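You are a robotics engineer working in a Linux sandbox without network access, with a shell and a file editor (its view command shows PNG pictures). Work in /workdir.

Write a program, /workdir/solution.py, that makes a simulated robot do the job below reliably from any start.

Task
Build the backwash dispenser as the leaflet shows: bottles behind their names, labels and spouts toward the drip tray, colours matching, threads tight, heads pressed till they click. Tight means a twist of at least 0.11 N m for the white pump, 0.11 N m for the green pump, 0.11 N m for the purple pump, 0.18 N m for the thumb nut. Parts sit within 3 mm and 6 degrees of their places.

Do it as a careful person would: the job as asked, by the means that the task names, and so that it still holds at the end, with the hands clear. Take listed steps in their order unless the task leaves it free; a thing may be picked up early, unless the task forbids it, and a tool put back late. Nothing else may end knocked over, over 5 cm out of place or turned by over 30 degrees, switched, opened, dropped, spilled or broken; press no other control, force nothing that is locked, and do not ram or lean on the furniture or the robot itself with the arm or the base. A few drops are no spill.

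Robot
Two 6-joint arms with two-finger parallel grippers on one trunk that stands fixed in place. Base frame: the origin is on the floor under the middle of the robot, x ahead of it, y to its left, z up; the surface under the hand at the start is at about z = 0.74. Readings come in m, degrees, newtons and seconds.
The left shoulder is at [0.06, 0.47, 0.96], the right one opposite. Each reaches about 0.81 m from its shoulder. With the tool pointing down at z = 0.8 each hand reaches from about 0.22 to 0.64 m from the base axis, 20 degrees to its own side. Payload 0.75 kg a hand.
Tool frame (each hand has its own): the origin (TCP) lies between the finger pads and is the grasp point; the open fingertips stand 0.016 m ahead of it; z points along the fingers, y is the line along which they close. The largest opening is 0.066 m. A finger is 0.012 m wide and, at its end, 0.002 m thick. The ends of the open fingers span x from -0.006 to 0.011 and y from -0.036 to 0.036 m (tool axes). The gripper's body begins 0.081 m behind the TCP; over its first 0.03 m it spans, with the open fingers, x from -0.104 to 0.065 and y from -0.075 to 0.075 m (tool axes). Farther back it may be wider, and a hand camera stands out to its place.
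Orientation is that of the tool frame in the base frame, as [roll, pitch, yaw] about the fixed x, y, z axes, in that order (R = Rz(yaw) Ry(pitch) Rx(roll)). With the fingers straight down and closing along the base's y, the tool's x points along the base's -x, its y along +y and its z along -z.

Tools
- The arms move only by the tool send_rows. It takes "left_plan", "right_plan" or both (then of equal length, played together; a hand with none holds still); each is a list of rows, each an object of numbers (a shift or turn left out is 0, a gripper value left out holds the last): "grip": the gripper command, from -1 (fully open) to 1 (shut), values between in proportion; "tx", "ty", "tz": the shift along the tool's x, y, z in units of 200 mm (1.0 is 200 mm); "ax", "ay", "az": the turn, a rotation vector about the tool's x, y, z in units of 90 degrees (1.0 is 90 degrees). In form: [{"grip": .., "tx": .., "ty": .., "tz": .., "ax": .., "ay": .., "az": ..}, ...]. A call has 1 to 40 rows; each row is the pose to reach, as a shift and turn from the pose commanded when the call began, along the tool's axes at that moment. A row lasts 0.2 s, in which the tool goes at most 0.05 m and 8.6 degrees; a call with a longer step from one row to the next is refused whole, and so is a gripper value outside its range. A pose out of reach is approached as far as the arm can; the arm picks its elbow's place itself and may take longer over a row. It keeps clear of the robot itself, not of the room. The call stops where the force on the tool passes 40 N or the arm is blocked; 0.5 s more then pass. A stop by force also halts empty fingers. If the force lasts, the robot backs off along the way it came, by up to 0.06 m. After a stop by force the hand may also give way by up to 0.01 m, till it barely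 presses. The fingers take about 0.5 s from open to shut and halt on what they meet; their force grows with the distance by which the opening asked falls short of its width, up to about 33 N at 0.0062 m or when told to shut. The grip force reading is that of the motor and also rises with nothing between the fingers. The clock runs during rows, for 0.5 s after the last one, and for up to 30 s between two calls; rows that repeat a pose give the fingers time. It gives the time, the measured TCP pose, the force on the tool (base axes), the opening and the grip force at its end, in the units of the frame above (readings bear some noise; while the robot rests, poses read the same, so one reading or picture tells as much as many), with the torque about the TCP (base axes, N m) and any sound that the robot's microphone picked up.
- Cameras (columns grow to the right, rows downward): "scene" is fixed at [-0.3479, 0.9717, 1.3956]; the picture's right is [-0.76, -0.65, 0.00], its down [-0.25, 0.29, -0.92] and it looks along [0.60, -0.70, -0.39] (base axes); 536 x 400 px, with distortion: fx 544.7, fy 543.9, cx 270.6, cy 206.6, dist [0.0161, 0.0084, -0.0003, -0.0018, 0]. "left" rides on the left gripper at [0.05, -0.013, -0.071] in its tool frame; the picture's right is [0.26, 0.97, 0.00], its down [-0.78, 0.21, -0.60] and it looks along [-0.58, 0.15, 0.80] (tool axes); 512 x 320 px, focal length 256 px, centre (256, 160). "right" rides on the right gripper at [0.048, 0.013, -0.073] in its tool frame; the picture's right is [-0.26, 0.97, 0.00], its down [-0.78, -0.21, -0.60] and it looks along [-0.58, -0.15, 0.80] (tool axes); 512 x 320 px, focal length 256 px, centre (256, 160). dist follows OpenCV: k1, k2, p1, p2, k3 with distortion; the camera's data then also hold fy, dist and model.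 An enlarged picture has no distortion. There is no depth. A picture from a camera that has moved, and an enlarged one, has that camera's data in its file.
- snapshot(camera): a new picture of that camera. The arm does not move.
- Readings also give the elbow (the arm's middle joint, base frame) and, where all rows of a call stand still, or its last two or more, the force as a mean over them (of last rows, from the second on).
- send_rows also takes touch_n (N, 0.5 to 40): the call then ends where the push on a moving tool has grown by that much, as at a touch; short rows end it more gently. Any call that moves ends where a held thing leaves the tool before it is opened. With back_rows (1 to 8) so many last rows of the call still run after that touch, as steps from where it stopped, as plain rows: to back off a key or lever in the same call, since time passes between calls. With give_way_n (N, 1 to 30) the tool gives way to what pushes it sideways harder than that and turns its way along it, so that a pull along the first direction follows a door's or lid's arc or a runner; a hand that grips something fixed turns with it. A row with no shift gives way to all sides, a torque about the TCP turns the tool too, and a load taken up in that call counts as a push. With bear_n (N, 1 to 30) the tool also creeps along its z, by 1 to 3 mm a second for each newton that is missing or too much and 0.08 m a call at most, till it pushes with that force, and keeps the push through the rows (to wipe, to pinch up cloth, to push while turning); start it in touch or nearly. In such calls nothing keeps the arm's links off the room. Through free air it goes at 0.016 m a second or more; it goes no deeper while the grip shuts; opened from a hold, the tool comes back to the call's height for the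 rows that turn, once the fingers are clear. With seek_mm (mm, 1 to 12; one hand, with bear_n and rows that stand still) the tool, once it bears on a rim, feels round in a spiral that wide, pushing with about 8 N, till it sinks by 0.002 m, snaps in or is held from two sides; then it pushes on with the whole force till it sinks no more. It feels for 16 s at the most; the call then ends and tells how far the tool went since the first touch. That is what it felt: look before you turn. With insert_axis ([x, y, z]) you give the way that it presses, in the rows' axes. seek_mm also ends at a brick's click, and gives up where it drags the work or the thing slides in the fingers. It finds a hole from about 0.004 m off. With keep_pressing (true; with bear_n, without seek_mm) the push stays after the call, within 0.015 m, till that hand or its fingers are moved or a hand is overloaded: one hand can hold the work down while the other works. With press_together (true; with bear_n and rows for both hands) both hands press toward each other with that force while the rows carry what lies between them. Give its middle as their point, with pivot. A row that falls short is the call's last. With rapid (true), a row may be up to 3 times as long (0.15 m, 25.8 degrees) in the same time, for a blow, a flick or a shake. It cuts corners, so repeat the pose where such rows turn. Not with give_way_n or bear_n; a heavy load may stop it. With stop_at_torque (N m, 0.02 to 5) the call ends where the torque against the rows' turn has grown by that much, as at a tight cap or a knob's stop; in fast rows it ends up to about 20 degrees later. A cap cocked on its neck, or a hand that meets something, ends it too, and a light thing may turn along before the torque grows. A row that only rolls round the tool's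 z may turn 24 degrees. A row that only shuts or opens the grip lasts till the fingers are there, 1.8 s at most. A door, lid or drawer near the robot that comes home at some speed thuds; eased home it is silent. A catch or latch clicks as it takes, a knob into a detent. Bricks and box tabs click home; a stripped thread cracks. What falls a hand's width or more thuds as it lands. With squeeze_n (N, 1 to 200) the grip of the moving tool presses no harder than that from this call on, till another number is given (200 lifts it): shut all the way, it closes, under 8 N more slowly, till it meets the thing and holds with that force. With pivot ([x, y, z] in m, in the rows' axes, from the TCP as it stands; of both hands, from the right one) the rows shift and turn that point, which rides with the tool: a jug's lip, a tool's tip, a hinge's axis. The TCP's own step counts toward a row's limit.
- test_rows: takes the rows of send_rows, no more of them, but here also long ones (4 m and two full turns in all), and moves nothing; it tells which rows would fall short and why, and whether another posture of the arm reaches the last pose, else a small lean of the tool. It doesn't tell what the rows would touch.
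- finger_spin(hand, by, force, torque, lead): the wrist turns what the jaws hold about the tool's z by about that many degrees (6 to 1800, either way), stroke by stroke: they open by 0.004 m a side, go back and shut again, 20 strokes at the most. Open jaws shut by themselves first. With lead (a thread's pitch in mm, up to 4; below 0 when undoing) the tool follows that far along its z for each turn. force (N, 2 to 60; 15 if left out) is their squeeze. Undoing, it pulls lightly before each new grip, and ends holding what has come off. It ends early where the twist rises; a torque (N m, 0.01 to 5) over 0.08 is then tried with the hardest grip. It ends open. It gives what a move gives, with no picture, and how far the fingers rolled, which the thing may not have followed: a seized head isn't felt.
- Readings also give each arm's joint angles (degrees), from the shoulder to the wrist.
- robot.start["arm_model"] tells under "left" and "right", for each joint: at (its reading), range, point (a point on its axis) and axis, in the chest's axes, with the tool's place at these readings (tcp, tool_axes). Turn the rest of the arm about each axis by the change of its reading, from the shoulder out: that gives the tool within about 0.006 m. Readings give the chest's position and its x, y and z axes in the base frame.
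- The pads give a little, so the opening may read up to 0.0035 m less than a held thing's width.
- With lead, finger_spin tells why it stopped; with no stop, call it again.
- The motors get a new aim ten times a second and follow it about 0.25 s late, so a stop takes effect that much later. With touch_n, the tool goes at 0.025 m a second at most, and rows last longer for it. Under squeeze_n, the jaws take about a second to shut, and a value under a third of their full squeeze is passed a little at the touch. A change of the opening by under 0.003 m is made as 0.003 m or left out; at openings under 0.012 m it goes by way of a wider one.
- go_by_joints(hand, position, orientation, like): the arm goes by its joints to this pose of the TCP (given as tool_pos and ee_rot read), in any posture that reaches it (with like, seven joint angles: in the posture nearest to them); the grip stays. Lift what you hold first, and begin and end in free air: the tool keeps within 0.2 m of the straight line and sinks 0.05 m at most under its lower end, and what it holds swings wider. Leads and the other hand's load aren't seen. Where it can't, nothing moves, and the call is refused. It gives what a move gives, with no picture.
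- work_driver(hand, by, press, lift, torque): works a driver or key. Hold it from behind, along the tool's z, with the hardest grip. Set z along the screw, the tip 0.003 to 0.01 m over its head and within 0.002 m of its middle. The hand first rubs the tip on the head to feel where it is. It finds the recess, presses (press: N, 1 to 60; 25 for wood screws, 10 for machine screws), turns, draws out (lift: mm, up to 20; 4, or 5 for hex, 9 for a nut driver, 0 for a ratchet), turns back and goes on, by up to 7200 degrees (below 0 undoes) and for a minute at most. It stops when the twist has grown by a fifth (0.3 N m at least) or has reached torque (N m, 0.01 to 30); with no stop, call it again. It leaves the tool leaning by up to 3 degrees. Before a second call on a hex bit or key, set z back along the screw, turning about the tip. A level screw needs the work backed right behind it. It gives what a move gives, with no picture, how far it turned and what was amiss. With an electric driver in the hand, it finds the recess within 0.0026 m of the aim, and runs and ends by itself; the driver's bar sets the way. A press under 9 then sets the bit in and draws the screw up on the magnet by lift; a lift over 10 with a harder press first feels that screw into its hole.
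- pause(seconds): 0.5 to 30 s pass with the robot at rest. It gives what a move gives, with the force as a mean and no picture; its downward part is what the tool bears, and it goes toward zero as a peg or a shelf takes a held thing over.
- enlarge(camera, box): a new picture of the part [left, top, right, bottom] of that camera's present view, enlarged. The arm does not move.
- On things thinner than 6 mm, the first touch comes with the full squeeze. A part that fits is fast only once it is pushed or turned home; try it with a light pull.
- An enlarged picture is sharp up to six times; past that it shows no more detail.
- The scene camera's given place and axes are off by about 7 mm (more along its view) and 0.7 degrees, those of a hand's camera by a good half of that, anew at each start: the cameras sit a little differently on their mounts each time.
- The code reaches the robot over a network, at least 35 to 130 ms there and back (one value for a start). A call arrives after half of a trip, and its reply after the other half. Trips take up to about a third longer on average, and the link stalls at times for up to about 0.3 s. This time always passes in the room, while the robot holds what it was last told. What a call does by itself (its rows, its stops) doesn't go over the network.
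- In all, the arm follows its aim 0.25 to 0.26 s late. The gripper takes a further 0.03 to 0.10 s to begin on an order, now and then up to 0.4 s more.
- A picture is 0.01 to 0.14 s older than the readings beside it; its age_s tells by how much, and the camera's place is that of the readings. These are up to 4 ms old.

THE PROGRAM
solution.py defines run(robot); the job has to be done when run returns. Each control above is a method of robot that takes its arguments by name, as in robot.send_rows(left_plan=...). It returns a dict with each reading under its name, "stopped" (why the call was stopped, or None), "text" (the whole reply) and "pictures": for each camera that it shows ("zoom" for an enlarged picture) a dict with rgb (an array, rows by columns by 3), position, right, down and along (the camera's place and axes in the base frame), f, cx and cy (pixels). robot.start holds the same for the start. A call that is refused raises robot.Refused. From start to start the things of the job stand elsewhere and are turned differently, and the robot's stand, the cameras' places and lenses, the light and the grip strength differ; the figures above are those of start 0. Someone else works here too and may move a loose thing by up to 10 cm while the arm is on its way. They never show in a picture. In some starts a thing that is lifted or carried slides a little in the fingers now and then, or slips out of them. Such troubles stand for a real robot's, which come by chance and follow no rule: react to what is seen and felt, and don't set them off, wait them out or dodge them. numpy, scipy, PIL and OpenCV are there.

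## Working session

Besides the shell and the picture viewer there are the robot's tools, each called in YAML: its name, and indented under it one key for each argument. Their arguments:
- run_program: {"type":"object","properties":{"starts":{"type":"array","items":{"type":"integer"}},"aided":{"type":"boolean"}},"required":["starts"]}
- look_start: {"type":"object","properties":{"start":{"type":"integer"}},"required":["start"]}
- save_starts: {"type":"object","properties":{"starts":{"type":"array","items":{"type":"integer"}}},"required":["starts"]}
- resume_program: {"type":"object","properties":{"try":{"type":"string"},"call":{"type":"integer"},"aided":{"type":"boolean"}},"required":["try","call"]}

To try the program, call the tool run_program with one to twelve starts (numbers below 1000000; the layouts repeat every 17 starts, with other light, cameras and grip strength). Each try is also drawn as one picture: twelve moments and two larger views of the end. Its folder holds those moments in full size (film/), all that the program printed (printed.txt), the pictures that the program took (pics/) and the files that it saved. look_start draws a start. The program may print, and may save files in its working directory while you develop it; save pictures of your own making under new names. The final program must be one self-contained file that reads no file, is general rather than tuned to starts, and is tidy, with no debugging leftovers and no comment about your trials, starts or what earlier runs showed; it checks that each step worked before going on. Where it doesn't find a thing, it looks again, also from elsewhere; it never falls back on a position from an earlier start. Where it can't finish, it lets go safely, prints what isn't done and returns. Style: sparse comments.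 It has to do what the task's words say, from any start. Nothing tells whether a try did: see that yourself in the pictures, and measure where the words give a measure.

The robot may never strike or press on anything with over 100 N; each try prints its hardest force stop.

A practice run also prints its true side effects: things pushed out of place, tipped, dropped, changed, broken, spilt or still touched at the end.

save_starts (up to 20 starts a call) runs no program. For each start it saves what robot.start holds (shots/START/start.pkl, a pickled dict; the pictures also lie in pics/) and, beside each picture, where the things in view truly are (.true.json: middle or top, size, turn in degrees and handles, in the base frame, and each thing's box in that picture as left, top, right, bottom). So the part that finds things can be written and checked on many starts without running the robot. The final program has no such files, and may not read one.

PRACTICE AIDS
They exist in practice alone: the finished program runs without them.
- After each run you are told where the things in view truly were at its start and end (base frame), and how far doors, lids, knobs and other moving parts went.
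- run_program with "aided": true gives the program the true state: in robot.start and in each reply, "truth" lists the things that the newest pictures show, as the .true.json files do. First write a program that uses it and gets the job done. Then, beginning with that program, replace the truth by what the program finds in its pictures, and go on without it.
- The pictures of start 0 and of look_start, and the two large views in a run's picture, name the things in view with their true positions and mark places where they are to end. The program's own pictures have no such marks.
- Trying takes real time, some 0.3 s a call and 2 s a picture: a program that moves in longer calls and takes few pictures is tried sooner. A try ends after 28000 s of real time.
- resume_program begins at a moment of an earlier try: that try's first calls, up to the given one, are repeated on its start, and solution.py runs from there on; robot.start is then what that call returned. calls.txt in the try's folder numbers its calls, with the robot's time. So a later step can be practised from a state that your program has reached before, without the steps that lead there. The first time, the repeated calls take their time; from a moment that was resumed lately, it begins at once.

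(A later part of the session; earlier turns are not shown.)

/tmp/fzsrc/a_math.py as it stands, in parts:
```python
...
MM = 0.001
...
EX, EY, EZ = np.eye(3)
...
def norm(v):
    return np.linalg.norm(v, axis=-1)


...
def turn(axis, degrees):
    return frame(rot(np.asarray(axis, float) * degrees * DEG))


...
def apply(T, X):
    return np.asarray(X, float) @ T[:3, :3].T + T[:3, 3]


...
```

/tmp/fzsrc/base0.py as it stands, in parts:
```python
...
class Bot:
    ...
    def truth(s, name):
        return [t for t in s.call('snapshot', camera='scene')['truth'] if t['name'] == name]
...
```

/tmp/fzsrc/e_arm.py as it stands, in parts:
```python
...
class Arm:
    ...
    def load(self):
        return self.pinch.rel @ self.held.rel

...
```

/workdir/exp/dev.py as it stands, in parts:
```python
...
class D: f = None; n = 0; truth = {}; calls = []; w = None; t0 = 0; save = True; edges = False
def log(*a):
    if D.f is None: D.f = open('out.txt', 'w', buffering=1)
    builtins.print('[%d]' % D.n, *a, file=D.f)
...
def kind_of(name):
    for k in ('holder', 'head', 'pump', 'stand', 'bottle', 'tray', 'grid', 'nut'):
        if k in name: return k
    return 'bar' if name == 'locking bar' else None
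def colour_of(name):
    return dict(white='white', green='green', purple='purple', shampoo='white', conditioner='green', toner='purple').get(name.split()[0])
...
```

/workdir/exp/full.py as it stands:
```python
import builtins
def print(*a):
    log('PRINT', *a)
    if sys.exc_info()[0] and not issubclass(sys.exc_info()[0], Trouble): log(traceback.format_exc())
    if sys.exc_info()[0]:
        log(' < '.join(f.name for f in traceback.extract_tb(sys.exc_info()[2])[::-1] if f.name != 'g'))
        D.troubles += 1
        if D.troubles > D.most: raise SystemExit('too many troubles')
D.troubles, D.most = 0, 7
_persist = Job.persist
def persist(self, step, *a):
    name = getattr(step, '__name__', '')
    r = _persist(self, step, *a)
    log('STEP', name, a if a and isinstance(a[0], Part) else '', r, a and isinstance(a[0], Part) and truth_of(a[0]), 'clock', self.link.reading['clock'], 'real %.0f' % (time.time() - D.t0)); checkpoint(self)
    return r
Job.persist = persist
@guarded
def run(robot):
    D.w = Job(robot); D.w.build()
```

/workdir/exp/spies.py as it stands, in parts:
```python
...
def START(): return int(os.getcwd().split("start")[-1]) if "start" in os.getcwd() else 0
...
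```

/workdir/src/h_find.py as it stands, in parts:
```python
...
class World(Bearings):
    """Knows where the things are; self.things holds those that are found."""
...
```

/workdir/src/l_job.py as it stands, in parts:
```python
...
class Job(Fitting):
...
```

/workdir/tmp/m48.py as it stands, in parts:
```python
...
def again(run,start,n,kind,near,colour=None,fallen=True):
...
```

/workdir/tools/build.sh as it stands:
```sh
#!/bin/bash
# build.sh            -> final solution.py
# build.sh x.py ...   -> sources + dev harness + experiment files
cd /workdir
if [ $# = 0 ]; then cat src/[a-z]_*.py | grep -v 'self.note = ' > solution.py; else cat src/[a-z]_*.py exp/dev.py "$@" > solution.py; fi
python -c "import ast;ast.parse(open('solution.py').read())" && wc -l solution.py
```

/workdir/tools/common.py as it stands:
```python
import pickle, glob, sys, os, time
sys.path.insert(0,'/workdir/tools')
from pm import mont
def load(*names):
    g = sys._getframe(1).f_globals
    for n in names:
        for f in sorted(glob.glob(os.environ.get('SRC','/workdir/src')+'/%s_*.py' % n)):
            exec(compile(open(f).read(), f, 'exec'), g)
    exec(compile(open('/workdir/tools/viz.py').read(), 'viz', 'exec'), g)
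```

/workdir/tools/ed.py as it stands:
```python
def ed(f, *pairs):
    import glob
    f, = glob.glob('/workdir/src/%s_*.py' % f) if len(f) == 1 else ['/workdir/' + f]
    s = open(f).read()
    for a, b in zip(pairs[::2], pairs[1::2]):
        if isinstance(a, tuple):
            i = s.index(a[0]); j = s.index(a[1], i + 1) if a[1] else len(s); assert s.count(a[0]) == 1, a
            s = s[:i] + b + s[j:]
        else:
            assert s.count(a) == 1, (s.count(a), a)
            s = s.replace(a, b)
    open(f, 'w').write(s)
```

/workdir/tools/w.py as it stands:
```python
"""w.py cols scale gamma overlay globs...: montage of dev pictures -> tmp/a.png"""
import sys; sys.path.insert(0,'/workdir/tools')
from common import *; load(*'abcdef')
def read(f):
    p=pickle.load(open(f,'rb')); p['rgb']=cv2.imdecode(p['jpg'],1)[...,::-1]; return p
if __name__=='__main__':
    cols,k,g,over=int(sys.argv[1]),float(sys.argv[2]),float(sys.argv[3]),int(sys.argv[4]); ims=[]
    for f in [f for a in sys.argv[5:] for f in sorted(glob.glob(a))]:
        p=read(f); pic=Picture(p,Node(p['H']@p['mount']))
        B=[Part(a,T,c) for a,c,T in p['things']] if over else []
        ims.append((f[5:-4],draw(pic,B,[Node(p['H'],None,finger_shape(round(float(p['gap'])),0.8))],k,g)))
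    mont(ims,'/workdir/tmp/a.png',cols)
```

```bash
cd /workdir && cat tmp/m48.py
```

```text
exec(open('/workdir/tools/replay.py').read())
def again(run,start,n,kind,near,colour=None,fallen=True):
    w,arm=world_at(run,start,n); d='/workdir/runs/%03d_start%d/'%(run,start); Z=[]
    for k in range(1,6):
        if not os.path.exists(d+'p%05dz.pkl'%(n+k)): break
        Z.append(read(d+'p%05dz.pkl'%(n+k)))
    def enl(wide,X,*a):
        P=[Picture(z,arm.camera) for z in Z]; P=[p for p in P if p.inside(p.project(X)).mean()>.7]
        return P[:1]
    arm.enlarge=enl
    old=[b for b in w.things if b.kind==kind and norm(b.middle[:2]-near)<.04]
    for b in old: w.things.remove(b); w.parts.remove(b)
    p=Part(kind,shift(*near,TABLE),colour); p.fallen=fallen; w.parts.append(p); w.rough=set()
    lk=Job.likeness
    def l(wide,part,fit):
        r=lk(w,wide,part,fit); others, X = w.bodies(part), apply(part.T, part.shape.spots); shown = wide.shows(X, others); tints = wide.at(wide.tints, X)
        print('   ',(part.middle*1000).round(),part.T[:3,2].round(2),'score %.2f seen %.1f like %.2f'%(fit.score(part),fit.seen.get(part,0),r),'col %.2f bare %.2f view %.2f sunk %.0f'%((tints & part.tints > 0)[shown].sum() / max(shown.sum(), 1),(tints == BARE)[shown].sum() / max(shown.sum(), 1),wide.shows(apply(part.T, part.shape.edges[::4, :3]), others).mean(),max(overlap(part,b) for b in w.solids(part)))); return r
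    w.likeness=l; w.discover(arm,arm.picture()); print(n,p in w.things,(p.middle*1000).round(),p.T[:3,2].round(2),w.rough)
import os
if __name__=='__main__':
  for n in (270,277,304,307,358,394): again(35,128,n,'bottle',(.5,.273))
  for n in (452,456): again(35,128,n,'bottle',(.39,-.08))
  again(35,128,339,'nut',(.375,-.381),fallen=False)
```

```bash
cd /workdir && cat > tmp/m53.py <<'EOF'
exec(open('/workdir/tmp/m48.py').read().split("if __name__")[0])
import time
for n in (393,397,402,407,410,415,419,422,426,430,434,442,446):
    t=time.time(); again(40,158,n,'bottle',(.55,.015)); print('  t',round(time.time()-t,1))
EOF
python tmp/m53.py | grep -v '^    '| paste - -; cat > tmp/ed54.py <<'EOF'
from ed import ed
ed('h', "sides = dict(bottle=[turn(EY, 90)], nut=", "sides = dict(bottle=[turn(EY, tilt) for tilt in (76, 90, 106)], nut=")
EOF
PYTHONPATH=tools python tmp/ed54.py; python tmp/m53.py > tmp/o.txt;  grep -v '^    ' tmp/o.txt | paste - -; python tools/w.py 4 0.6 1.3 0 runs/040_start158/p00{393,397,402,407,410,415,419,422,426,430,434,442}w.pkl
```

```text
393 False [550.  15. 802.] [0. 0. 1.] set()	  t 2.6
397 False [550.  15. 802.] [0. 0. 1.] set()	  t 3.4
402 False [550.  15. 802.] [0. 0. 1.] set()	  t 3.8
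407 False [550.  15. 802.] [0. 0. 1.] set()	  t 1.3
410 False [550.  15. 802.] [0. 0. 1.] set()	  t 3.6
415 False [550.  15. 802.] [0. 0. 1.] set()	  t 2.2
419 False [550.  15. 802.] [0. 0. 1.] set()	  t 1.3
422 False [550.  15. 802.] [0. 0. 1.] set()	  t 2.2
426 False [550.  15. 802.] [0. 0. 1.] set()	  t 2.5
430 False [550.  15. 802.] [0. 0. 1.] set()	  t 2.3
434 False [550.  15. 802.] [0. 0. 1.] set()	  t 0.9
442 False [550.  15. 802.] [0. 0. 1.] set()	  t 2.1
446 True [611. -12. 780.] [-0.92  0.32  0.21] {purple bottle}	  t 1.3
393 False [550.  15. 802.] [0. 0. 1.] set()	  t 3.7
397 True [639. -23. 775.] [ 0.91 -0.3  -0.29] set()	  t 1.8
402 True [639. -22. 773.] [ 0.91 -0.3  -0.29] set()	  t 1.7
407 False [550.  15. 802.] [0. 0. 1.] set()	  t 1.7
410 True [639. -21. 774.] [ 0.91 -0.3  -0.28] set()	  t 1.7
415 False [550.  15. 802.] [0. 0. 1.] set()	  t 2.8
419 False [550.  15. 802.] [0. 0. 1.] set()	  t 1.9
422 True [638. -21. 773.] [ 0.9  -0.31 -0.3 ] {purple bottle}	  t 1.4
426 True [639. -21. 776.] [ 0.89 -0.32 -0.33] {purple bottle}	  t 1.7
430 False [550.  15. 802.] [0. 0. 1.] set()	  t 3.2
434 False [550.  15. 802.] [0. 0. 1.] set()	  t 1.4
442 False [550.  15. 802.] [0. 0. 1.] set()	  t 2.9
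446 True [639. -21. 773.] [ 0.91 -0.29 -0.31] set()	  t 1.9
```

View /workdir/tmp/a.png

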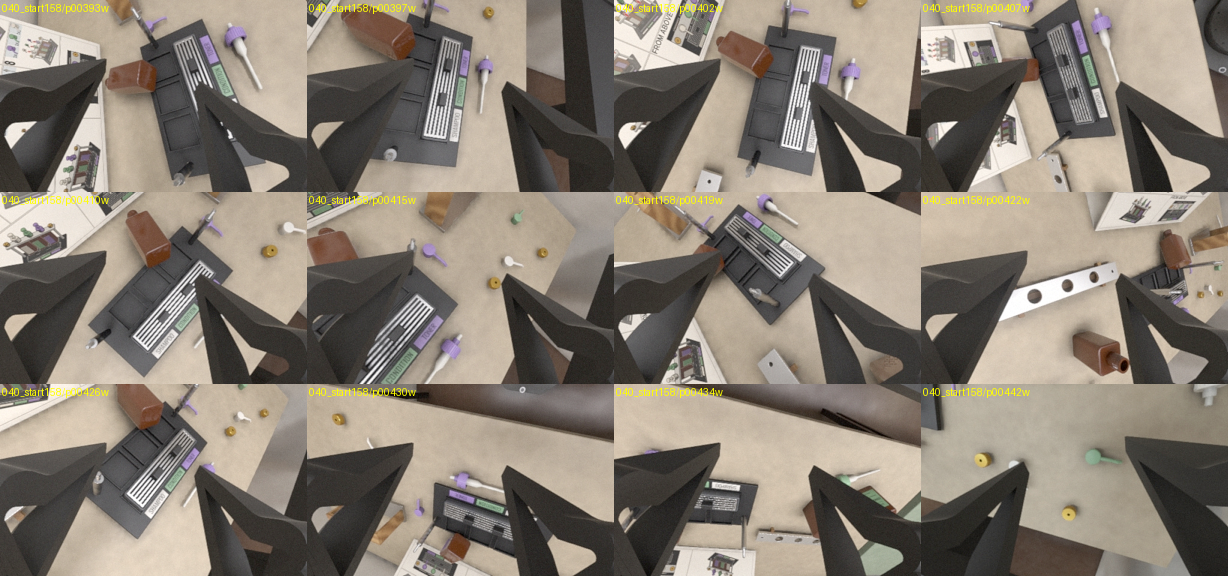

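```bash
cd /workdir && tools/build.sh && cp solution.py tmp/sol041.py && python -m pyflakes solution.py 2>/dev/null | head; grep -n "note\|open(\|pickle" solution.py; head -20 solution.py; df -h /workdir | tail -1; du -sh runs
```

```text
2811 solution.py
"""Builds the backwash dispenser with two arms, guided by the hand cameras."""
import functools
import itertools

import cv2
import numpy as np
from scipy import ndimage
from scipy.optimize import least_squares
from scipy.spatial import ConvexHull
from scipy.spatial.transform import Rotation

MM = 0.001
DEG = np.pi / 180
TABLE = 0.74
EX, EY, EZ = np.eye(3)


# ---------------------------------------------------------------- poses

def rot(v):
/dev/vda        252G   14G   68G  18% /
13G	runs
```

run_program:
  starts: [162,163,164,165,166,167,168,170,171,172]

```text
start 162: the program ran to its end; ended at 2803 s after 1710 calls; force stops 0; side effects: none; picture: runs/041_start162/film.png
truly, at the start (base frame, m): shampoo refill bottle middle [0.483, 0.363, 0.802], turned -84.0 degrees; conditioner refill bottle middle [0.483, 0.546, 0.802], turned -23.0 degrees; toner refill bottle middle [0.48, 0.273, 0.802], turned -72.0 degrees; locking bar middle [0.614, 0.373, 0.758], turned -92.0 degrees; drip tray middle [0.367, -0.073, 0.749], turned -92.0 degrees; drip grid middle [0.377, 0.164, 0.755], turned -104.0 degrees; white pump middle [0.412, -0.337, 0.755], turned 114.0 degrees; white pump head middle [0.475, -0.251, 0.749], turned -77.0 degrees; green pump middle [0.294, -0.184, 0.749], turned -144.0 degrees; green pump head middle [0.475, -0.337, 0.749], turned 168.0 degrees; purple pump middle [0.63, -0.149, 0.759], turned 85.0 degrees; purple pump head middle [0.507, -0.153, 0.749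], turned 84.0 degrees; thumb nut middle [0.372, -0.38, 0.748], turned 178.0 degrees; thumb nut middle [0.314, -0.406, 0.748], turned 28.0 degrees; dispenser stand middle [0.546, 0.051, 0.804], turned -92.0 degrees; pump holder middle [0.591, -0.251, 0.796], turned -92.0 degrees
truly, at the end (base frame, m): shampoo refill bottle middle [0.535, 0.134, 0.814], turned -80.0 degrees; conditioner refill bottle middle [0.549, 0.065, 0.814], turned -80.0 degrees; toner refill bottle middle [0.563, -0.003, 0.814], turned -80.0 degrees; locking bar middle [0.548, 0.065, 0.852], turned -78.0 degrees; drip tray middle [0.49, 0.053, 0.761], turned -78.0 degrees; drip grid middle [0.491, 0.052, 0.771], turned -78.0 degrees; white pump middle [0.535, 0.134, 0.833], turned -160.0 degrees; white pump head middle [0.519, 0.131, 0.901], turned -78.0 degrees; green pump middle [0.549, 0.065, 0.833], turned -131.0 degrees; green pump head middle [0.533, 0.062, 0.901], turned -79.0 degrees; purple pump middle [0.563, -0.003, 0.833], turned 109.0 degrees; purple pump head middle [0.547, -0.006, 0.901], turned -79.0 degrees; thumb nut middle [0.523, 0.191, 0.864], turned -172.0 degrees; thumb nut middle [0.575, -0.06, 0.864], turned 115.0 degrees

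start 163: the program ran to its end; ended at 2213 s after 1458 calls; force stops 0; side effects: none; picture: runs/041_start163/film.png
truly, at the start (base frame, m): shampoo refill bottle middle [0.442, 0.318, 0.802], turned -94.0 degrees; conditioner refill bottle middle [0.351, 0.458, 0.802], turned -113.0 degrees; toner refill bottle middle [0.456, 0.237, 0.802], turned -107.0 degrees; locking bar middle [0.579, 0.402, 0.758], turned -98.0 degrees; drip tray middle [0.376, -0.091, 0.749], turned -88.0 degrees; drip grid middle [0.347, 0.221, 0.755], turned -97.0 degrees; white pump middle [0.418, -0.053, 0.76], turned -30.0 degrees; white pump head middle [0.518, -0.235, 0.749], turned -94.0 degrees; green pump middle [0.308, -0.247, 0.755], turned 94.0 degrees; green pump head middle [0.507, -0.338, 0.749], turned 18.0 degrees; purple pump middle [0.708, -0.241, 0.752], turned -57.0 degrees; purple pump head middle [0.494, -0.148, 0.749], turned -93.0 degrees; thumb nut middle [0.43, -0.435, 0.748], turned 90.0 degrees; thumb nut middle [0.429, -0.322, 0.748], turned 100.0 degrees; pump holder middle [0.619, -0.24, 0.796], turned -81.0 degrees; dispenser stand middle [0.545, 0.046, 0.804], turned -88.0 degrees
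truly, at the end (base frame, m): shampoo refill bottle middle [0.577, 0.114, 0.814], turned -91.0 degrees; conditioner refill bottle middle [0.577, 0.044, 0.814], turned -90.0 degrees; toner refill bottle middle [0.579, -0.026, 0.814], turned -90.0 degrees; locking bar middle [0.578, 0.043, 0.852], turned -89.0 degrees; drip tray middle [0.517, 0.044, 0.761], turned -90.0 degrees; drip grid middle [0.518, 0.044, 0.771], turned -89.0 degrees; white pump middle [0.577, 0.114, 0.833], turned -171.0 degrees; white pump head middle [0.561, 0.114, 0.901], turned -90.0 degrees; green pump middle [0.577, 0.044, 0.833], turned -151.0 degrees; green pump head middle [0.561, 0.044, 0.901], turned -88.0 degrees; purple pump middle [0.579, -0.026, 0.833], turned 172.0 degrees; purple pump head middle [0.562, -0.026, 0.901], turned -89.0 degrees; thumb nut middle [0.579, -0.084, 0.864], turned 124.0 degrees; thumb nut middle [0.577, 0.172, 0.864], turned 115.0 degrees

start 164: the program ran to its end; ended at 2616 s after 1654 calls; force stops 0; side effects: none; picture: runs/041_start164/film.png
truly, at the start (base frame, m): shampoo refill bottle middle [0.462, 0.26, 0.802], turned -79.0 degrees; conditioner refill bottle middle [0.384, 0.343, 0.802], turned 122.0 degrees; toner refill bottle middle [0.509, 0.144, 0.802], turned 150.0 degrees; locking bar middle [0.6, 0.298, 0.758], turned -84.0 degrees; drip tray middle [0.427, -0.162, 0.749], turned -76.0 degrees; drip grid middle [0.386, 0.142, 0.755], turned 84.0 degrees; white pump middle [0.748, -0.466, 0.752], turned -116.0 degrees; white pump head middle [0.454, -0.32, 0.749], turned -85.0 degrees; green pump middle [0.348, -0.365, 0.749], turned 137.0 degrees; green pump head middle [0.533, -0.414, 0.749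], turned 79.0 degrees; purple pump middle [0.407, -0.483, 0.759], turned 141.0 degrees; purple pump head middle [0.56, -0.334, 0.749], turned 165.0 degrees; thumb nut middle [0.435, -0.491, 0.748], turned 36.0 degrees; thumb nut middle [0.35, -0.178, 0.748], turned -112.0 degrees; dispenser stand middle [0.572, -0.075, 0.804], turned -87.0 degrees; pump holder middle [0.669, -0.405, 0.796], turned -86.0 degrees
truly, at the end (base frame, m): shampoo refill bottle middle [0.557, 0.01, 0.814], turned -75.0 degrees; conditioner refill bottle middle [0.577, -0.058, 0.814], turned -74.0 degrees; toner refill bottle middle [0.596, -0.124, 0.814], turned -74.0 degrees; locking bar middle [0.577, -0.057, 0.852], turned -74.0 degrees; drip tray middle [0.518, -0.074, 0.761], turned -74.0 degrees; drip grid middle [0.519, -0.073, 0.771], turned 106.0 degrees; white pump middle [0.557, 0.01, 0.833], turned -77.0 degrees; white pump head middle [0.541, 0.005, 0.901], turned -73.0 degrees; green pump middle [0.577, -0.058, 0.833], turned 166.0 degrees; green pump head middle [0.561, -0.062, 0.901], turned -74.0 degrees; purple pump middle [0.596, -0.124, 0.833], turned -114.0 degrees; purple pump head middle [0.58, -0.129, 0.901], turned -74.0 degrees; thumb nut middle [0.54, 0.065, 0.864], turned 24.0 degrees; thumb nut middle [0.612, -0.18, 0.864], turned -83.0 degrees
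Trouble: the green head does not sit right.

start 165: the program ran to its end; ended at 2830 s after 1808 calls; force stops 0; side effects: none; picture: runs/041_start165/film.png
truly, at the start (base frame, m): shampoo refill bottle middle [0.462, 0.378, 0.802], turned -104.0 degrees; conditioner refill bottle middle [0.516, 0.478, 0.802], turned -122.0 degrees; toner refill bottle middle [0.551, 0.309, 0.802], turned 114.0 degrees; locking bar middle [0.644, 0.402, 0.758], turned -78.0 degrees; drip tray middle [0.429, -0.06, 0.749], turned -68.0 degrees; drip grid middle [0.428, 0.167, 0.755], turned -86.0 degrees; white pump middle [0.382, -0.292, 0.756], turned 6.0 degrees; white pump head middle [0.582, -0.215, 0.749], turned -78.0 degrees; green pump middle [0.408, -0.354, 0.752], turned 37.0 degrees; green pump head middle [0.567, -0.335, 0.749], turned 78.0 degrees; purple pump middle [0.748, -0.239, 0.755], turned 124.0 degrees; purple pump head middle [0.553, -0.122, 0.749], turned -128.0 degrees; thumb nut middle [0.432, -0.203, 0.748], turned 116.0 degrees; thumb nut middle [0.629, -0.262, 0.748], turned 75.0 degrees; dispenser stand middle [0.582, 0.085, 0.804], turned -85.0 degrees; pump holder middle [0.706, -0.192, 0.796], turned -94.0 degrees
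truly, at the end (base frame, m): shampoo refill bottle middle [0.569, 0.161, 0.814], turned -80.0 degrees; conditioner refill bottle middle [0.582, 0.093, 0.814], turned -81.0 degrees; toner refill bottle middle [0.596, 0.024, 0.814], turned -80.0 degrees; locking bar middle [0.582, 0.092, 0.852], turned -79.0 degrees; drip tray middle [0.523, 0.08, 0.761], turned -79.0 degrees; drip grid middle [0.523, 0.08, 0.771], turned -79.0 degrees; white pump middle [0.569, 0.161, 0.833], turned -160.0 degrees; white pump head middle [0.553, 0.158, 0.901], turned -79.0 degrees; green pump middle [0.582, 0.093, 0.833], turned -179.0 degrees; green pump head middle [0.566, 0.089, 0.901], turned -79.0 degrees; purple pump middle [0.596, 0.024, 0.833], turned -160.0 degrees; purple pump head middle [0.579, 0.021, 0.901], turned -79.0 degrees; thumb nut middle [0.558, 0.218, 0.864], turned 43.0 degrees; thumb nut middle [0.607, -0.033, 0.864], turned 46.0 degrees
Trouble: the nut slipped out.
Trouble: the nut does not sit right.
Not done: the fingers slide on the nut at 0.16 N m.

start 166: the program ran to its end; ended at 2200 s after 1423 calls; force stops 0; side effects: none; picture: runs/041_start166/film.png
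truly, at the start (base frame, m): shampoo refill bottle middle [0.453, 0.391, 0.802], turned 158.0 degrees; conditioner refill bottle middle [0.353, 0.499, 0.802], turned 16.0 degrees; toner refill bottle middle [0.452, 0.268, 0.802], turned -102.0 degrees; locking bar middle [0.562, 0.413, 0.758], turned -88.0 degrees; drip tray middle [0.355, 0.003, 0.749], turned -83.0 degrees; drip grid middle [0.343, 0.267, 0.755], turned 68.0 degrees; white pump middle [0.62, -0.375, 0.752], turned -100.0 degrees; white pump head middle [0.502, -0.228, 0.749], turned -105.0 degrees; green pump middle [0.335, -0.095, 0.76], turned 162.0 degrees; green pump head middle [0.536, -0.413, 0.749], turned 167.0 degrees; purple pump middle [0.411, -0.102, 0.755], turned -18.0 degrees; purple pump head middle [0.488, -0.165, 0.749], turned -80.0 degrees; thumb nut middle [0.378, -0.237, 0.748], turned -46.0 degrees; thumb nut middle [0.7, -0.139, 0.748], turned -100.0 degrees; dispenser stand middle [0.536, 0.069, 0.804], turned -87.0 degrees; pump holder middle [0.6, -0.254, 0.796], turned -79.0 degrees
truly, at the end (base frame, m): shampoo refill bottle middle [0.569, 0.14, 0.814], turned -89.0 degrees; conditioner refill bottle middle [0.572, 0.071, 0.814], turned -89.0 degrees; toner refill bottle middle [0.576, 0.001, 0.814], turned -89.0 degrees; locking bar middle [0.573, 0.07, 0.852], turned -87.0 degrees; drip tray middle [0.512, 0.067, 0.761], turned -87.0 degrees; drip grid middle [0.513, 0.066, 0.771], turned 93.0 degrees; white pump middle [0.569, 0.14, 0.833], turned -139.0 degrees; white pump head middle [0.553, 0.139, 0.901], turned -87.0 degrees; green pump middle [0.572, 0.071, 0.833], turned -159.0 degrees; green pump head middle [0.556, 0.07, 0.901], turned -87.0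 degrees; purple pump middle [0.576, 0.001, 0.833], turned 40.0 degrees; purple pump head middle [0.559, 0.0, 0.901], turned -87.0 degrees; thumb nut middle [0.578, -0.057, 0.864], turned -32.0 degrees; thumb nut middle [0.566, 0.198, 0.864], turned -116.0 degrees

start 167: the program ran to its end; ended at 2464 s after 1595 calls; force stops 0; side effects: none; picture: runs/041_start167/film.png
truly, at the start (base frame, m): shampoo refill bottle middle [0.449, 0.366, 0.802], turned -69.0 degrees; conditioner refill bottle middle [0.437, 0.468, 0.802], turned -97.0 degrees; toner refill bottle middle [0.479, 0.244, 0.802], turned -99.0 degrees; locking bar middle [0.584, 0.379, 0.758], turned -74.0 degrees; drip tray middle [0.419, -0.142, 0.749], turned -102.0 degrees; drip grid middle [0.34, 0.192, 0.755], turned 118.0 degrees; white pump middle [0.477, -0.366, 0.755], turned 39.0 degrees; white pump head middle [0.543, -0.268, 0.749], turned 44.0 degrees; green pump middle [0.53, -0.455, 0.755], turned -132.0 degrees; green pump head middle [0.577, -0.374, 0.749], turned -94.0 degrees; purple pump middle [0.62, -0.455, 0.755], turned -164.0 degrees; purple pump head middle [0.533, -0.173, 0.749], turned 117.0 degrees; thumb nut middle [0.392, -0.392, 0.748], turned 132.0 degrees; thumb nut middle [0.731, -0.294, 0.748], turned 17.0 degrees; pump holder middle [0.652, -0.276, 0.796], turned -84.0 degrees; dispenser stand middle [0.565, 0.016, 0.804], turned -84.0 degrees
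truly, at the end (base frame, m): shampoo refill bottle middle [0.559, 0.084, 0.814], turned -85.0 degrees; conditioner refill bottle middle [0.565, 0.015, 0.814], turned -85.0 degrees; toner refill bottle middle [0.573, -0.055, 0.814], turned -86.0 degrees; locking bar middle [0.566, 0.016, 0.852], turned -84.0 degrees; drip tray middle [0.506, 0.008, 0.761], turned -84.0 degrees; drip grid middle [0.506, 0.008, 0.771], turned -84.0 degrees; white pump middle [0.559, 0.084, 0.833], turned -154.0 degrees; white pump head middle [0.542, 0.083, 0.901], turned -84.0 degrees; green pump middle [0.565, 0.015, 0.833], turned -145.0 degrees; green pump head middle [0.549, 0.013, 0.901], turned -83.0 degrees; purple pump middle [0.573, -0.055, 0.833], turned -176.0 degrees; purple pump head middle [0.557, -0.056, 0.901], turned -84.0 degrees; thumb nut middle [0.579, -0.112, 0.864], turned 168.0 degrees; thumb nut middle [0.552, 0.142, 0.864], turned 5.0 degrees

start 168: the program ran to its end; ended at 1583 s after 886 calls; force stops 0; side effects: none; picture: runs/041_start168/film.png
truly, at the start (base frame, m): shampoo refill bottle middle [0.579, 0.346, 0.802], turned -178.0 degrees; conditioner refill bottle middle [0.429, 0.375, 0.802], turned -92.0 degrees; toner refill bottle middle [0.556, 0.233, 0.802], turned -98.0 degrees; locking bar middle [0.664, 0.34, 0.758], turned -95.0 degrees; drip tray middle [0.354, -0.126, 0.749], turned 65.0 degrees; drip grid middle [0.354, 0.179, 0.755], turned -116.0 degrees; white pump middle [0.248, -0.345, 0.755], turned 91.0 degrees; white pump head middle [0.433, -0.292, 0.749], turned -64.0 degrees; green pump middle [0.67, -0.33, 0.755], turned -8.0 degrees; green pump head middle [0.422, -0.379, 0.749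], turned -82.0 degrees; purple pump middle [0.379, -0.171, 0.767], turned -146.0 degrees; purple pump head middle [0.467, -0.201, 0.749], turned 103.0 degrees; thumb nut middle [0.513, -0.461, 0.748], turned -4.0 degrees; thumb nut middle [0.651, -0.29, 0.748], turned -179.0 degrees; pump holder middle [0.556, -0.315, 0.796], turned -86.0 degrees; dispenser stand middle [0.525, 0.007, 0.804], turned -95.0 degrees
truly, at the end (base frame, m): shampoo refill bottle middle [0.579, 0.346, 0.802], turned -178.0 degrees; conditioner refill bottle middle [0.429, 0.375, 0.802], turned -92.0 degrees; toner refill bottle middle [0.556, 0.233, 0.802], turned -98.0 degrees; locking bar middle [0.664, 0.34, 0.758], turned -95.0 degrees; drip tray middle [0.354, -0.126, 0.749], turned 65.0 degrees; drip grid middle [0.354, 0.179, 0.755], turned -116.0 degrees; white pump middle [0.248, -0.345, 0.755], turned 91.0 degrees; white pump head middle [0.433, -0.292, 0.749], turned -64.0 degrees; green pump middle [0.67, -0.33, 0.755], turned -8.0 degrees; green pump head middle [0.422, -0.379, 0.749], turned -82.0 degrees; purple pump middle [0.379, -0.171, 0.767], turned -146.0 degrees; purple pump head middle [0.467, -0.201, 0.749], turned 103.0 degrees; thumb nut middle [0.513, -0.461, 0.748], turned -4.0 degrees; thumb nut middle [0.651, -0.29, 0.748], turned -179.0 degrees; pump holder middle [0.556, -0.315, 0.796], turned -86.0 degrees
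Trouble: cannot find: [grid].
Trouble: cannot find: [grid].
Trouble: cannot find: [grid].
Trouble: cannot find: [grid].
Trouble: cannot find: [grid].
Trouble: cannot find: [grid].
Trouble: cannot find: [grid].
Not done: finding the parts, and the steps after it.

start 170: the program ran to its end; ended at 2491 s after 1623 calls; force stops 0; side effects: none; picture: runs/041_start170/film.png
truly, at the start (base frame, m): shampoo refill bottle middle [0.527, 0.346, 0.802], turned -87.0 degrees; conditioner refill bottle middle [0.449, 0.448, 0.802], turned 71.0 degrees; toner refill bottle middle [0.583, 0.26, 0.802], turned -82.0 degrees; locking bar middle [0.669, 0.354, 0.758], turned -84.0 degrees; drip tray middle [0.426, -0.145, 0.749], turned -87.0 degrees; drip grid middle [0.395, 0.218, 0.755], turned -103.0 degrees; white pump middle [0.452, -0.434, 0.755], turned 64.0 degrees; white pump head middle [0.572, -0.353, 0.749], turned -44.0 degrees; green pump middle [0.472, -0.069, 0.759], turned 120.0 degrees; green pump head middle [0.665, -0.503, 0.749], turned -13.0 degrees; purple pump middle [0.394, -0.481, 0.755], turned 49.0 degrees; purple pump head middle [0.556, -0.277, 0.749], turned -96.0 degrees; thumb nut middle [0.386, -0.377, 0.748], turned -159.0 degrees; thumb nut middle [0.442, -0.318, 0.748], turned -112.0 degrees; dispenser stand middle [0.593, -0.007, 0.804], turned -87.0 degrees; pump holder middle [0.664, -0.303, 0.796], turned -87.0 degrees
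truly, at the end (base frame, m): shampoo refill bottle middle [0.577, 0.078, 0.814], turned -74.0 degrees; conditioner refill bottle middle [0.596, 0.011, 0.814], turned -75.0 degrees; toner refill bottle middle [0.616, -0.057, 0.814], turned -75.0 degrees; locking bar middle [0.596, 0.011, 0.852], turned -73.0 degrees; drip tray middle [0.538, -0.007, 0.761], turned -74.0 degrees; drip grid middle [0.539, -0.008, 0.771], turned -74.0 degrees; white pump middle [0.577, 0.078, 0.833], turned -154.0 degrees; white pump head middle [0.561, 0.073, 0.901], turned -74.0 degrees; green pump middle [0.596, 0.011, 0.833], turned -165.0 degrees; green pump head middle [0.58, 0.006, 0.901], turned -73.0 degrees; purple pump middle [0.616, -0.057, 0.833], turned -174.0 degrees; purple pump head middle [0.6, -0.061, 0.901], turned -74.0 degrees; thumb nut middle [0.56, 0.133, 0.864], turned -164.0 degrees; thumb nut middle [0.632, -0.112, 0.864], turned -157.0 degrees

start 171: the program ran to its end; ended at 2626 s after 1743 calls; force stops 0; side effects: none; picture: runs/041_start171/film.png
truly, at the start (base frame, m): shampoo refill bottle middle [0.517, 0.447, 0.802], turned -103.0 degrees; conditioner refill bottle middle [0.425, 0.418, 0.802], turned -135.0 degrees; toner refill bottle middle [0.468, 0.328, 0.802], turned -51.0 degrees; locking bar middle [0.606, 0.432, 0.758], turned -86.0 degrees; drip tray middle [0.444, -0.038, 0.749], turned -86.0 degrees; drip grid middle [0.394, 0.212, 0.755], turned -84.0 degrees; white pump middle [0.421, -0.258, 0.752], turned -41.0 degrees; white pump head middle [0.587, -0.234, 0.749], turned -75.0 degrees; green pump middle [0.442, 0.061, 0.761], turned -6.0 degrees; green pump head middle [0.568, -0.397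, 0.749], turned 81.0 degrees; purple pump middle [0.741, -0.227, 0.759], turned -81.0 degrees; purple pump head middle [0.596, -0.179, 0.749], turned -99.0 degrees; thumb nut middle [0.469, -0.178, 0.748], turned 158.0 degrees; thumb nut middle [0.47, -0.368, 0.748], turned -144.0 degrees; dispenser stand middle [0.588, 0.102, 0.804], turned -88.0 degrees; pump holder middle [0.702, -0.184, 0.796], turned -86.0 degrees
truly, at the end (base frame, m): shampoo refill bottle middle [0.585, 0.168, 0.814], turned -88.0 degrees; conditioner refill bottle middle [0.588, 0.099, 0.814], turned -87.0 degrees; toner refill bottle middle [0.592, 0.029, 0.814], turned -87.0 degrees; locking bar middle [0.589, 0.098, 0.852], turned -87.0 degrees; drip tray middle [0.527, 0.096, 0.761], turned -87.0 degrees; drip grid middle [0.527, 0.096, 0.771], turned -87.0 degrees; white pump middle [0.585, 0.168, 0.833], turned -171.0 degrees; white pump head middle [0.568, 0.168, 0.901], turned -87.0 degrees; green pump middle [0.588, 0.099, 0.833], turned 84.0 degrees; green pump head middle [0.571, 0.099, 0.901], turned -87.0 degrees; purple pump middle [0.592, 0.029, 0.833], turned 162.0 degrees; purple pump head middle [0.575, 0.029, 0.902], turned -87.0 degrees; thumb nut middle [0.581, 0.227, 0.864], turned 150.0 degrees; thumb nut middle [0.594, -0.029, 0.864], turned -106.0 degrees

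start 172: the program ran to its end; ended at 2434 s after 1533 calls; force stops 0; side effects: none; picture: runs/041_start172/film.png
truly, at the start (base frame, m): shampoo refill bottle middle [0.517, 0.334, 0.802], turned -85.0 degrees; conditioner refill bottle middle [0.525, 0.501, 0.802], turned -10.0 degrees; toner refill bottle middle [0.532, 0.232, 0.802], turned -130.0 degrees; locking bar middle [0.648, 0.342, 0.758], turned -93.0 degrees; drip tray middle [0.433, -0.097, 0.749], turned 82.0 degrees; drip grid middle [0.371, 0.336, 0.755], turned 88.0 degrees; white pump middle [0.41, -0.349, 0.752], turned 175.0 degrees; white pump head middle [0.497, -0.28, 0.749], turned -78.0 degrees; green pump middle [0.383, -0.25, 0.752], turned 148.0 degrees; green pump head middle [0.495, -0.416, 0.749], turned 27.0 degrees; purple pump middle [0.645, -0.273, 0.756], turned -93.0 degrees; purple pump head middle [0.533, -0.194, 0.749], turned 54.0 degrees; thumb nut middle [0.358, -0.361, 0.748], turned 86.0 degrees; thumb nut middle [0.345, -0.423, 0.748], turned 5.0 degrees; pump holder middle [0.613, -0.282, 0.796], turned -93.0 degrees; dispenser stand middle [0.574, 0.021, 0.804], turned -93.0 degrees
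truly, at the end (base frame, m): shampoo refill bottle middle [0.564, 0.103, 0.814], turned -80.0 degrees; conditioner refill bottle middle [0.577, 0.034, 0.814], turned -81.0 degrees; toner refill bottle middle [0.59, -0.035, 0.814], turned -81.0 degrees; locking bar middle [0.577, 0.034, 0.852], turned -80.0 degrees; drip tray middle [0.518, 0.023, 0.761], turned 100.0 degrees; drip grid middle [0.518, 0.022, 0.771], turned 101.0 degrees; white pump middle [0.564, 0.103, 0.834], turned -179.0 degrees; white pump head middle [0.548, 0.1, 0.901], turned -78.0 degrees; green pump middle [0.577, 0.034, 0.833], turned -160.0 degrees; green pump head middle [0.561, 0.031, 0.901], turned -80.0 degrees; purple pump middle [0.59, -0.035, 0.833], turned 101.0 degrees; purple pump head middle [0.574, -0.038, 0.901], turned -80.0 degrees; thumb nut middle [0.6, -0.092, 0.864], turned 22.0 degrees; thumb nut middle [0.555, 0.16, 0.864], turned 4.0 degrees
```

```bash
cd /workdir; ls runs/041_start168 runs/041_start168/pics | head -30; ls runs/041_start168/pics | wc -l; ls runs/041_start165/pics | wc -l; cat runs/041_start168/pics/$(ls runs/041_start168/pics | grep json | sed -n 12p)
```

```text
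runs/041_start168:
calls.txt
film
film.png
pics
printed.txt
solution.py

runs/041_start168/pics:
000_left.json
000_left.png
000_right.json
000_right.png
000_scene.json
000_scene.png
006_left.json
006_left.png
008_left.json
008_left.png
010_left.json
010_left.png
013_left.json
013_left.png
016_left.json
016_left.png
019_left.json
019_left.png
021_left.json
021_left.png
025_left.json
1088
1210
{"position": [0.2681, -0.3871, 1.1824], "right": [-0.0605, 0.9975, 0.0381], "down": [0.7079, 0.016, 0.7063], "along": [0.7038, 0.0697, -0.707], "f": 255.9, "cx": 256.0, "cy": 160.0, "age_s": 0.096}
```

View /workdir/runs/041_start168/film.png

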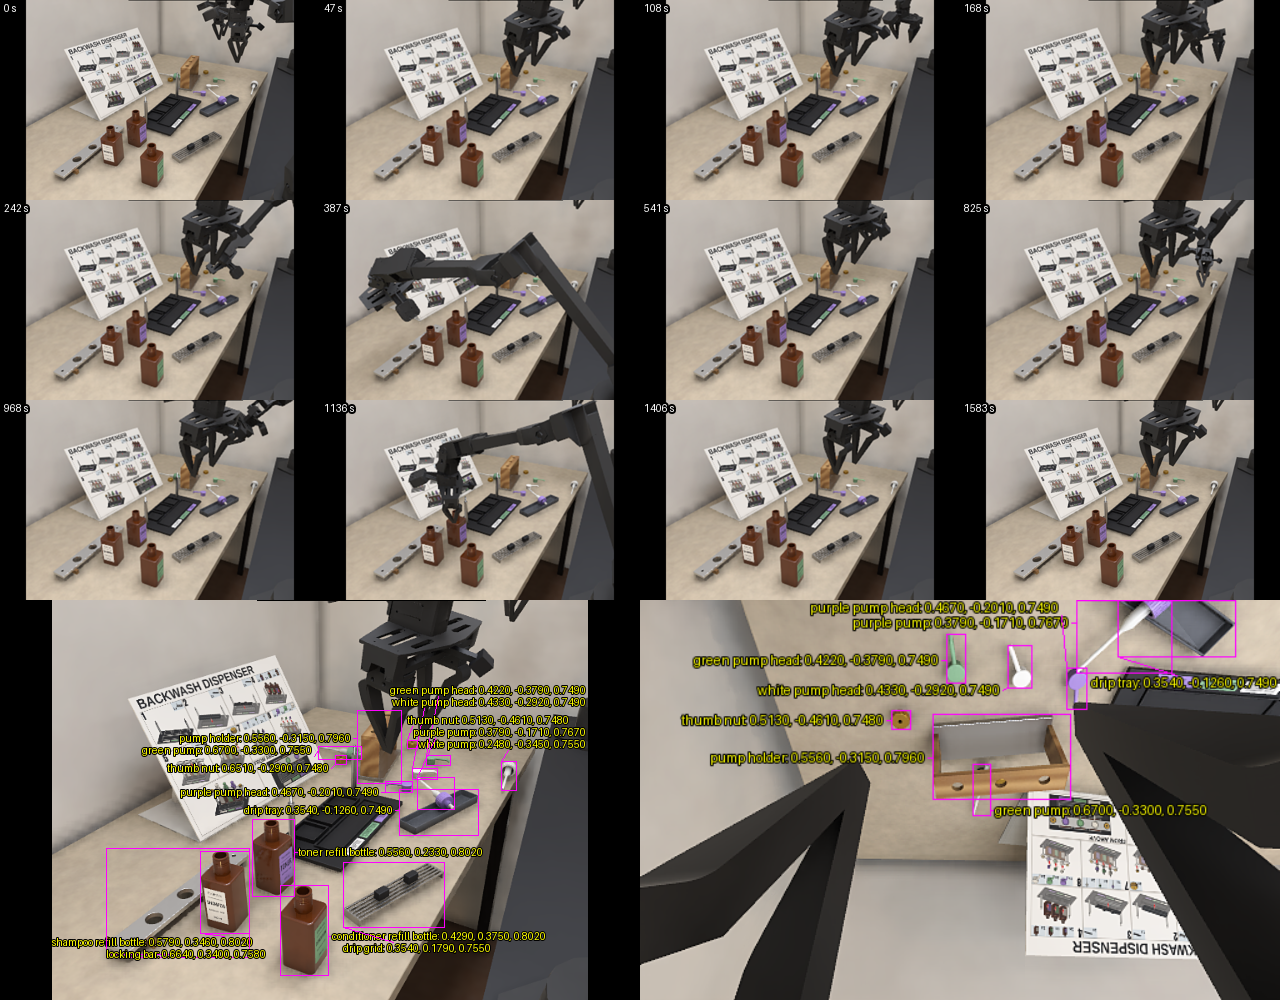

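```bash
cd /workdir && cat > tmp/m54.py <<'EOF'
import json,glob,numpy as np
out=[]
for f in sorted(glob.glob('runs/041_start168/pics/*.json'))[:140]:
    j=json.load(open(f)); d=np.array([.354,.179,.75])-j['position']; c=np.array([d@j['right'],d@j['down'],d@j['along']]); u=c[:2]/c[2]*j['f']+(j['cx'],j['cy'])
    if 'scene' not in f and c[2]>0 and 60<u[0]<450 and 30<u[1]<290: out.append(f[:-4]+'png')
print(' '.join(out[:12]))
EOF
python tools/v.py 4 0.6 1.0 $(python tmp/m54.py); sed -n 1,110p src/d_fit.py
```

```text
# ---------------------------------------------------------------- fitting shapes to pictures

TONE = np.log(np.arange(256, dtype=np.float32) + 30)


class Picture:
    def __init__(self, data, camera):
        self.rgb = np.array(data['rgb'], np.uint8)
        self.f, self.centre = data['f'], np.array([data['cx'], data['cy']]) - 0.5
        self.size = np.array(self.rgb.shape[1::-1])
        self.camera = camera
        self.tone = cv2.GaussianBlur(TONE[self.rgb], (0, 0), 0.8)
        self.maps, self.tints = {}, None

    def hues(self):
        """Red and blue against green, and green itself, as logarithms."""
        L = np.log(cv2.GaussianBlur(self.rgb.astype(np.float32), (0, 0), 1) + 10)
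        return np.dstack([L[..., ::2] - L[..., 1:2], L[..., 1]])

    def classify(self, cast):
        """Sorts the pixels by how their colour differs from that of the table."""
        table = np.r_[cast, np.percentile(self.hues[..., 2], 85)]
        bare = (norm(self.hues[..., :2] - cast) < 0.03) & (self.hues[..., 2] > table[2] - 0.6)
        if bare.sum() > 4000:
            table = np.median(self.hues[bare], axis=0)
        self.shades = self.hues - table
        r, b, light = np.moveaxis(self.shades, 2, 0)
        grey = (b - r > 0.09) & (b < 0.3) & (r > -0.17) & (b > 0.03)
        self.tints = (WHITE * (grey & (light > -0.3)) | DARK * (grey & (light < -0.15)) | GREEN * ((r < -0.15) & (b < 0.04))
                      | PURPLE * ((b > 0.27) & (r > -0.02)) | BRASS * ((b < -0.35) & (r < 0.27) & (light > -0.9))
                      | WOOD * ((abs(b + 0.26) < 0.15) & (abs(r - 0.15) < 0.08) & (light > -0.8))
                      | AMBER * ((r > np.where(light < -0.6, 0.08, 0.22)) & (b < 0.08) & (b > -1.2 * r - 0.03))
                      | BARE * ((np.hypot(r, b) < 0.045) & (light > -0.7))).astype(np.uint8)

    def at(self, image, X):
        u = np.clip(np.round(self.project(X)), 0, self.size - 1).astype(int)
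        return image[u[..., 1], u[..., 0]]

    def shows(self, X, others):
        return self.inside(self.project(X), 4) & ~hidden(self.camera.p, X, others)

    def local(self, X):
        return apply(inv(self.camera.T), X)

    def project(self, X):
        c = self.local(X)
        return c[..., :2] / np.maximum(c[..., 2:], 1e-3) * self.f + self.centre

    def inside(self, u, margin=2):
        return ((u >= margin) & (u <= self.size - 1 - margin)).all(-1)

    def rays(self, u):
        d = (np.asarray(u, float) - self.centre) / self.f
        return np.concatenate([d, np.ones_like(d[..., :1])], -1) @ self.camera.T[:3, :3].T

    def lift(self, u, z):
        """The points at height z that are seen at the pixels u."""
        d, eye = self.rays(u), self.camera.p
        return eye + d * (z - eye[2]) / np.minimum(d[..., 2:], -1e-3)


def sample(image, u):
    u = u.astype(np.float32)
    return cv2.remap(image, u[..., 0], u[..., 1], cv2.INTER_LINEAR, borderMode=cv2.BORDER_REPLICATE)


def hidden(eye, X, bodies, own=None, grow=0.7 * MM):
    out = np.zeros(len(X), bool)
    length = norm(X - eye)
    d = (X - eye) / length[:, None]
    for body in bodies:
        c = body.middle - eye
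        near = ~out & (norm(d * np.clip(d @ c, 0, length)[:, None] - c) < body.shape.radius + grow)
        if near.any() and not (body.eye and norm(body.eye.p - eye) < 0.02):
            W = inv(body.T)
            joined = own is not None and (body is own or body is own.parent)
            out[near] = body.shape.hides(apply(W, eye), apply(W, X[near]), -0.35 * MM if joined else grow)
    return out


def outline(pic, body, others=(), spacing=5.0, margin=3):
    """The visible edge samples of a body: points, picture normals, polarity, weight, curve."""
    E, T = body.shape.edges, body.T
    K = inv(pic.camera.T) @ T
    c = apply(K, E[:, :3])
    z = np.maximum(c[:, 2:], 1e-3)
    t = E[:, 3:6] @ K[:3, :3].T
    step = (t[:, :2] - c[:, :2] / z * t[:, 2:]) / z * pic.f * MM
    stride = 2 ** np.clip(np.round(np.log2(spacing / (norm(step) + 1e-6))), 0, 5)
    keep = (c[:, 2] > 0.02) & (E[:, 12] % stride == 0)
    E, stride, step = E[keep], stride[keep], step[keep]
    view = unit(inv(K)[:3, 3] - E[:, :3])
    side = unit(np.cross(E[:, 3:6], view))
    facing = (side * unit(E[:, 6:9])).sum(1)
    loose = norm(E[:, 6:9]) == 0
    side *= np.where(loose, np.sign(E[:, 9]), np.sign(facing))[:, None]
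    local = E[:, :3] + side * np.abs(E[:, 9:10])
    X = apply(T, local)
    u = pic.project(X)
    n = unit(step[:, ::-1] * (1, -1))
    n *= np.sign(((pic.project(apply(T, local + side * 1e-4)) - u) * n).sum(1))[:, None]
    corner = norm(E[:, 6:9]) > 1.2
    contour = ~corner | (np.abs(facing) > 0.7)
    keep = pic.inside(u, margin) & (contour | (E[:, 9] == 0)) & (np.abs((view * E[:, 3:6]).sum(1)) < 0.96)
    probe = apply(T, local + unit(E[:, 6:9]) * 0.42 * np.abs(E[:, 9:10]))
    keep[keep] = ~hidden(pic.camera.p, probe[keep], [body], body)
    keep[keep] = ~hidden(pic.camera.p, X[keep], [b for b in others if b is not body], body)
    weight = E[:, 11] * np.where(contour, 1, 0.5) * np.minimum(stride, 8) / 8Traceback (most recent call last):
  File "/workdir/tools/v.py", line 6, in <module>
    mont([(f[5:],(255*(pickle.load(open(f,'rb'))['rgb']/255.)**(1/g)).astype(np.uint8)) for f in fs],'tmp/a.png',int(sys.argv[1]),float(sys.argv[2]))
                       ~~~~~~~~~~~^^^^^^^^^^^^^^
_pickle.UnpicklingError: A load persistent id instruction was encountered, but no persistent_load function was specified.
```

View /workdir/tmp/a.png

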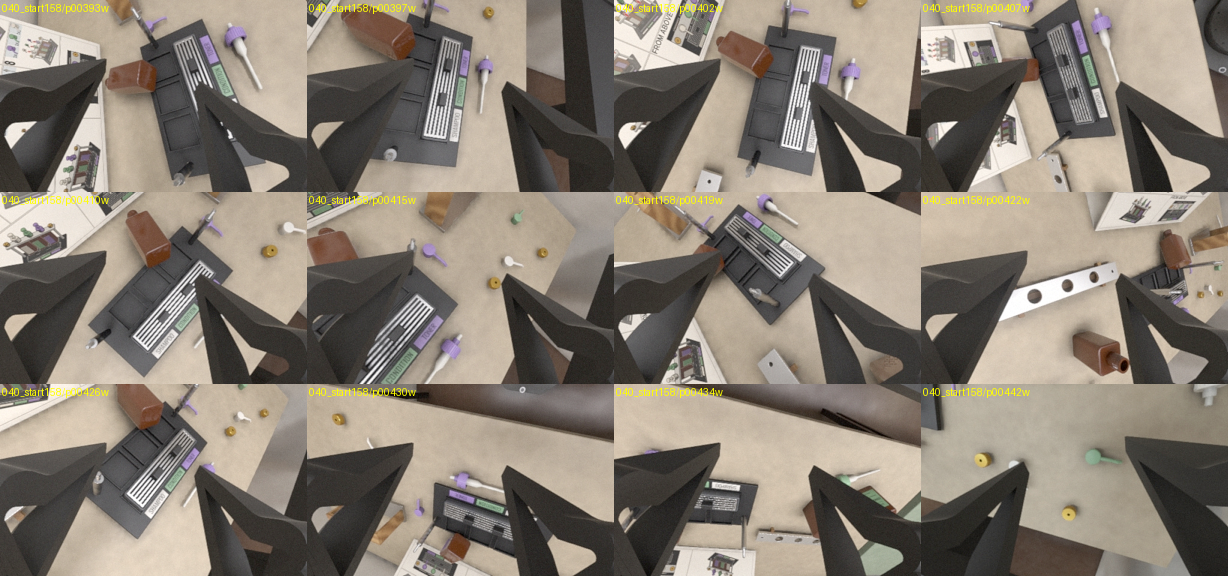

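```bash
cd /workdir && cat > exp/upto.py <<'EOF'
# practice only: ends early
_agenda = Job.agenda
def agenda(w):
    if START() == 168: D.most = 0
    for step in _agenda(w):
        if 'pump' in step[0] or (START() != 165 and 'clearing' in step[0]): return
        yield step
Job.agenda = agenda
Job.return_holder = Job.rest = lambda w: None
_explore = World.explore
def explore(w):
    _explore(w)
    for p in w.parts:
        T = [t for t in D.truth.values() if kind_of(t['name']) == p.kind and p.colour in (None, colour_of(t['name']))]
        e = min([norm((t['centre'] - apply(p.T, (p.shape.lo + p.shape.hi) / 2))[:2]) for t in T] or [0]) / MM
        if e > 12: log('PRINT WRONG', p, round(e))
World.explore = explore
EOF
tools/build.sh exp/spies.py exp/full.py exp/upto.py; grep -c . runs/041_start165/calls.txt
```

```text
2985 solution.py
1808
```

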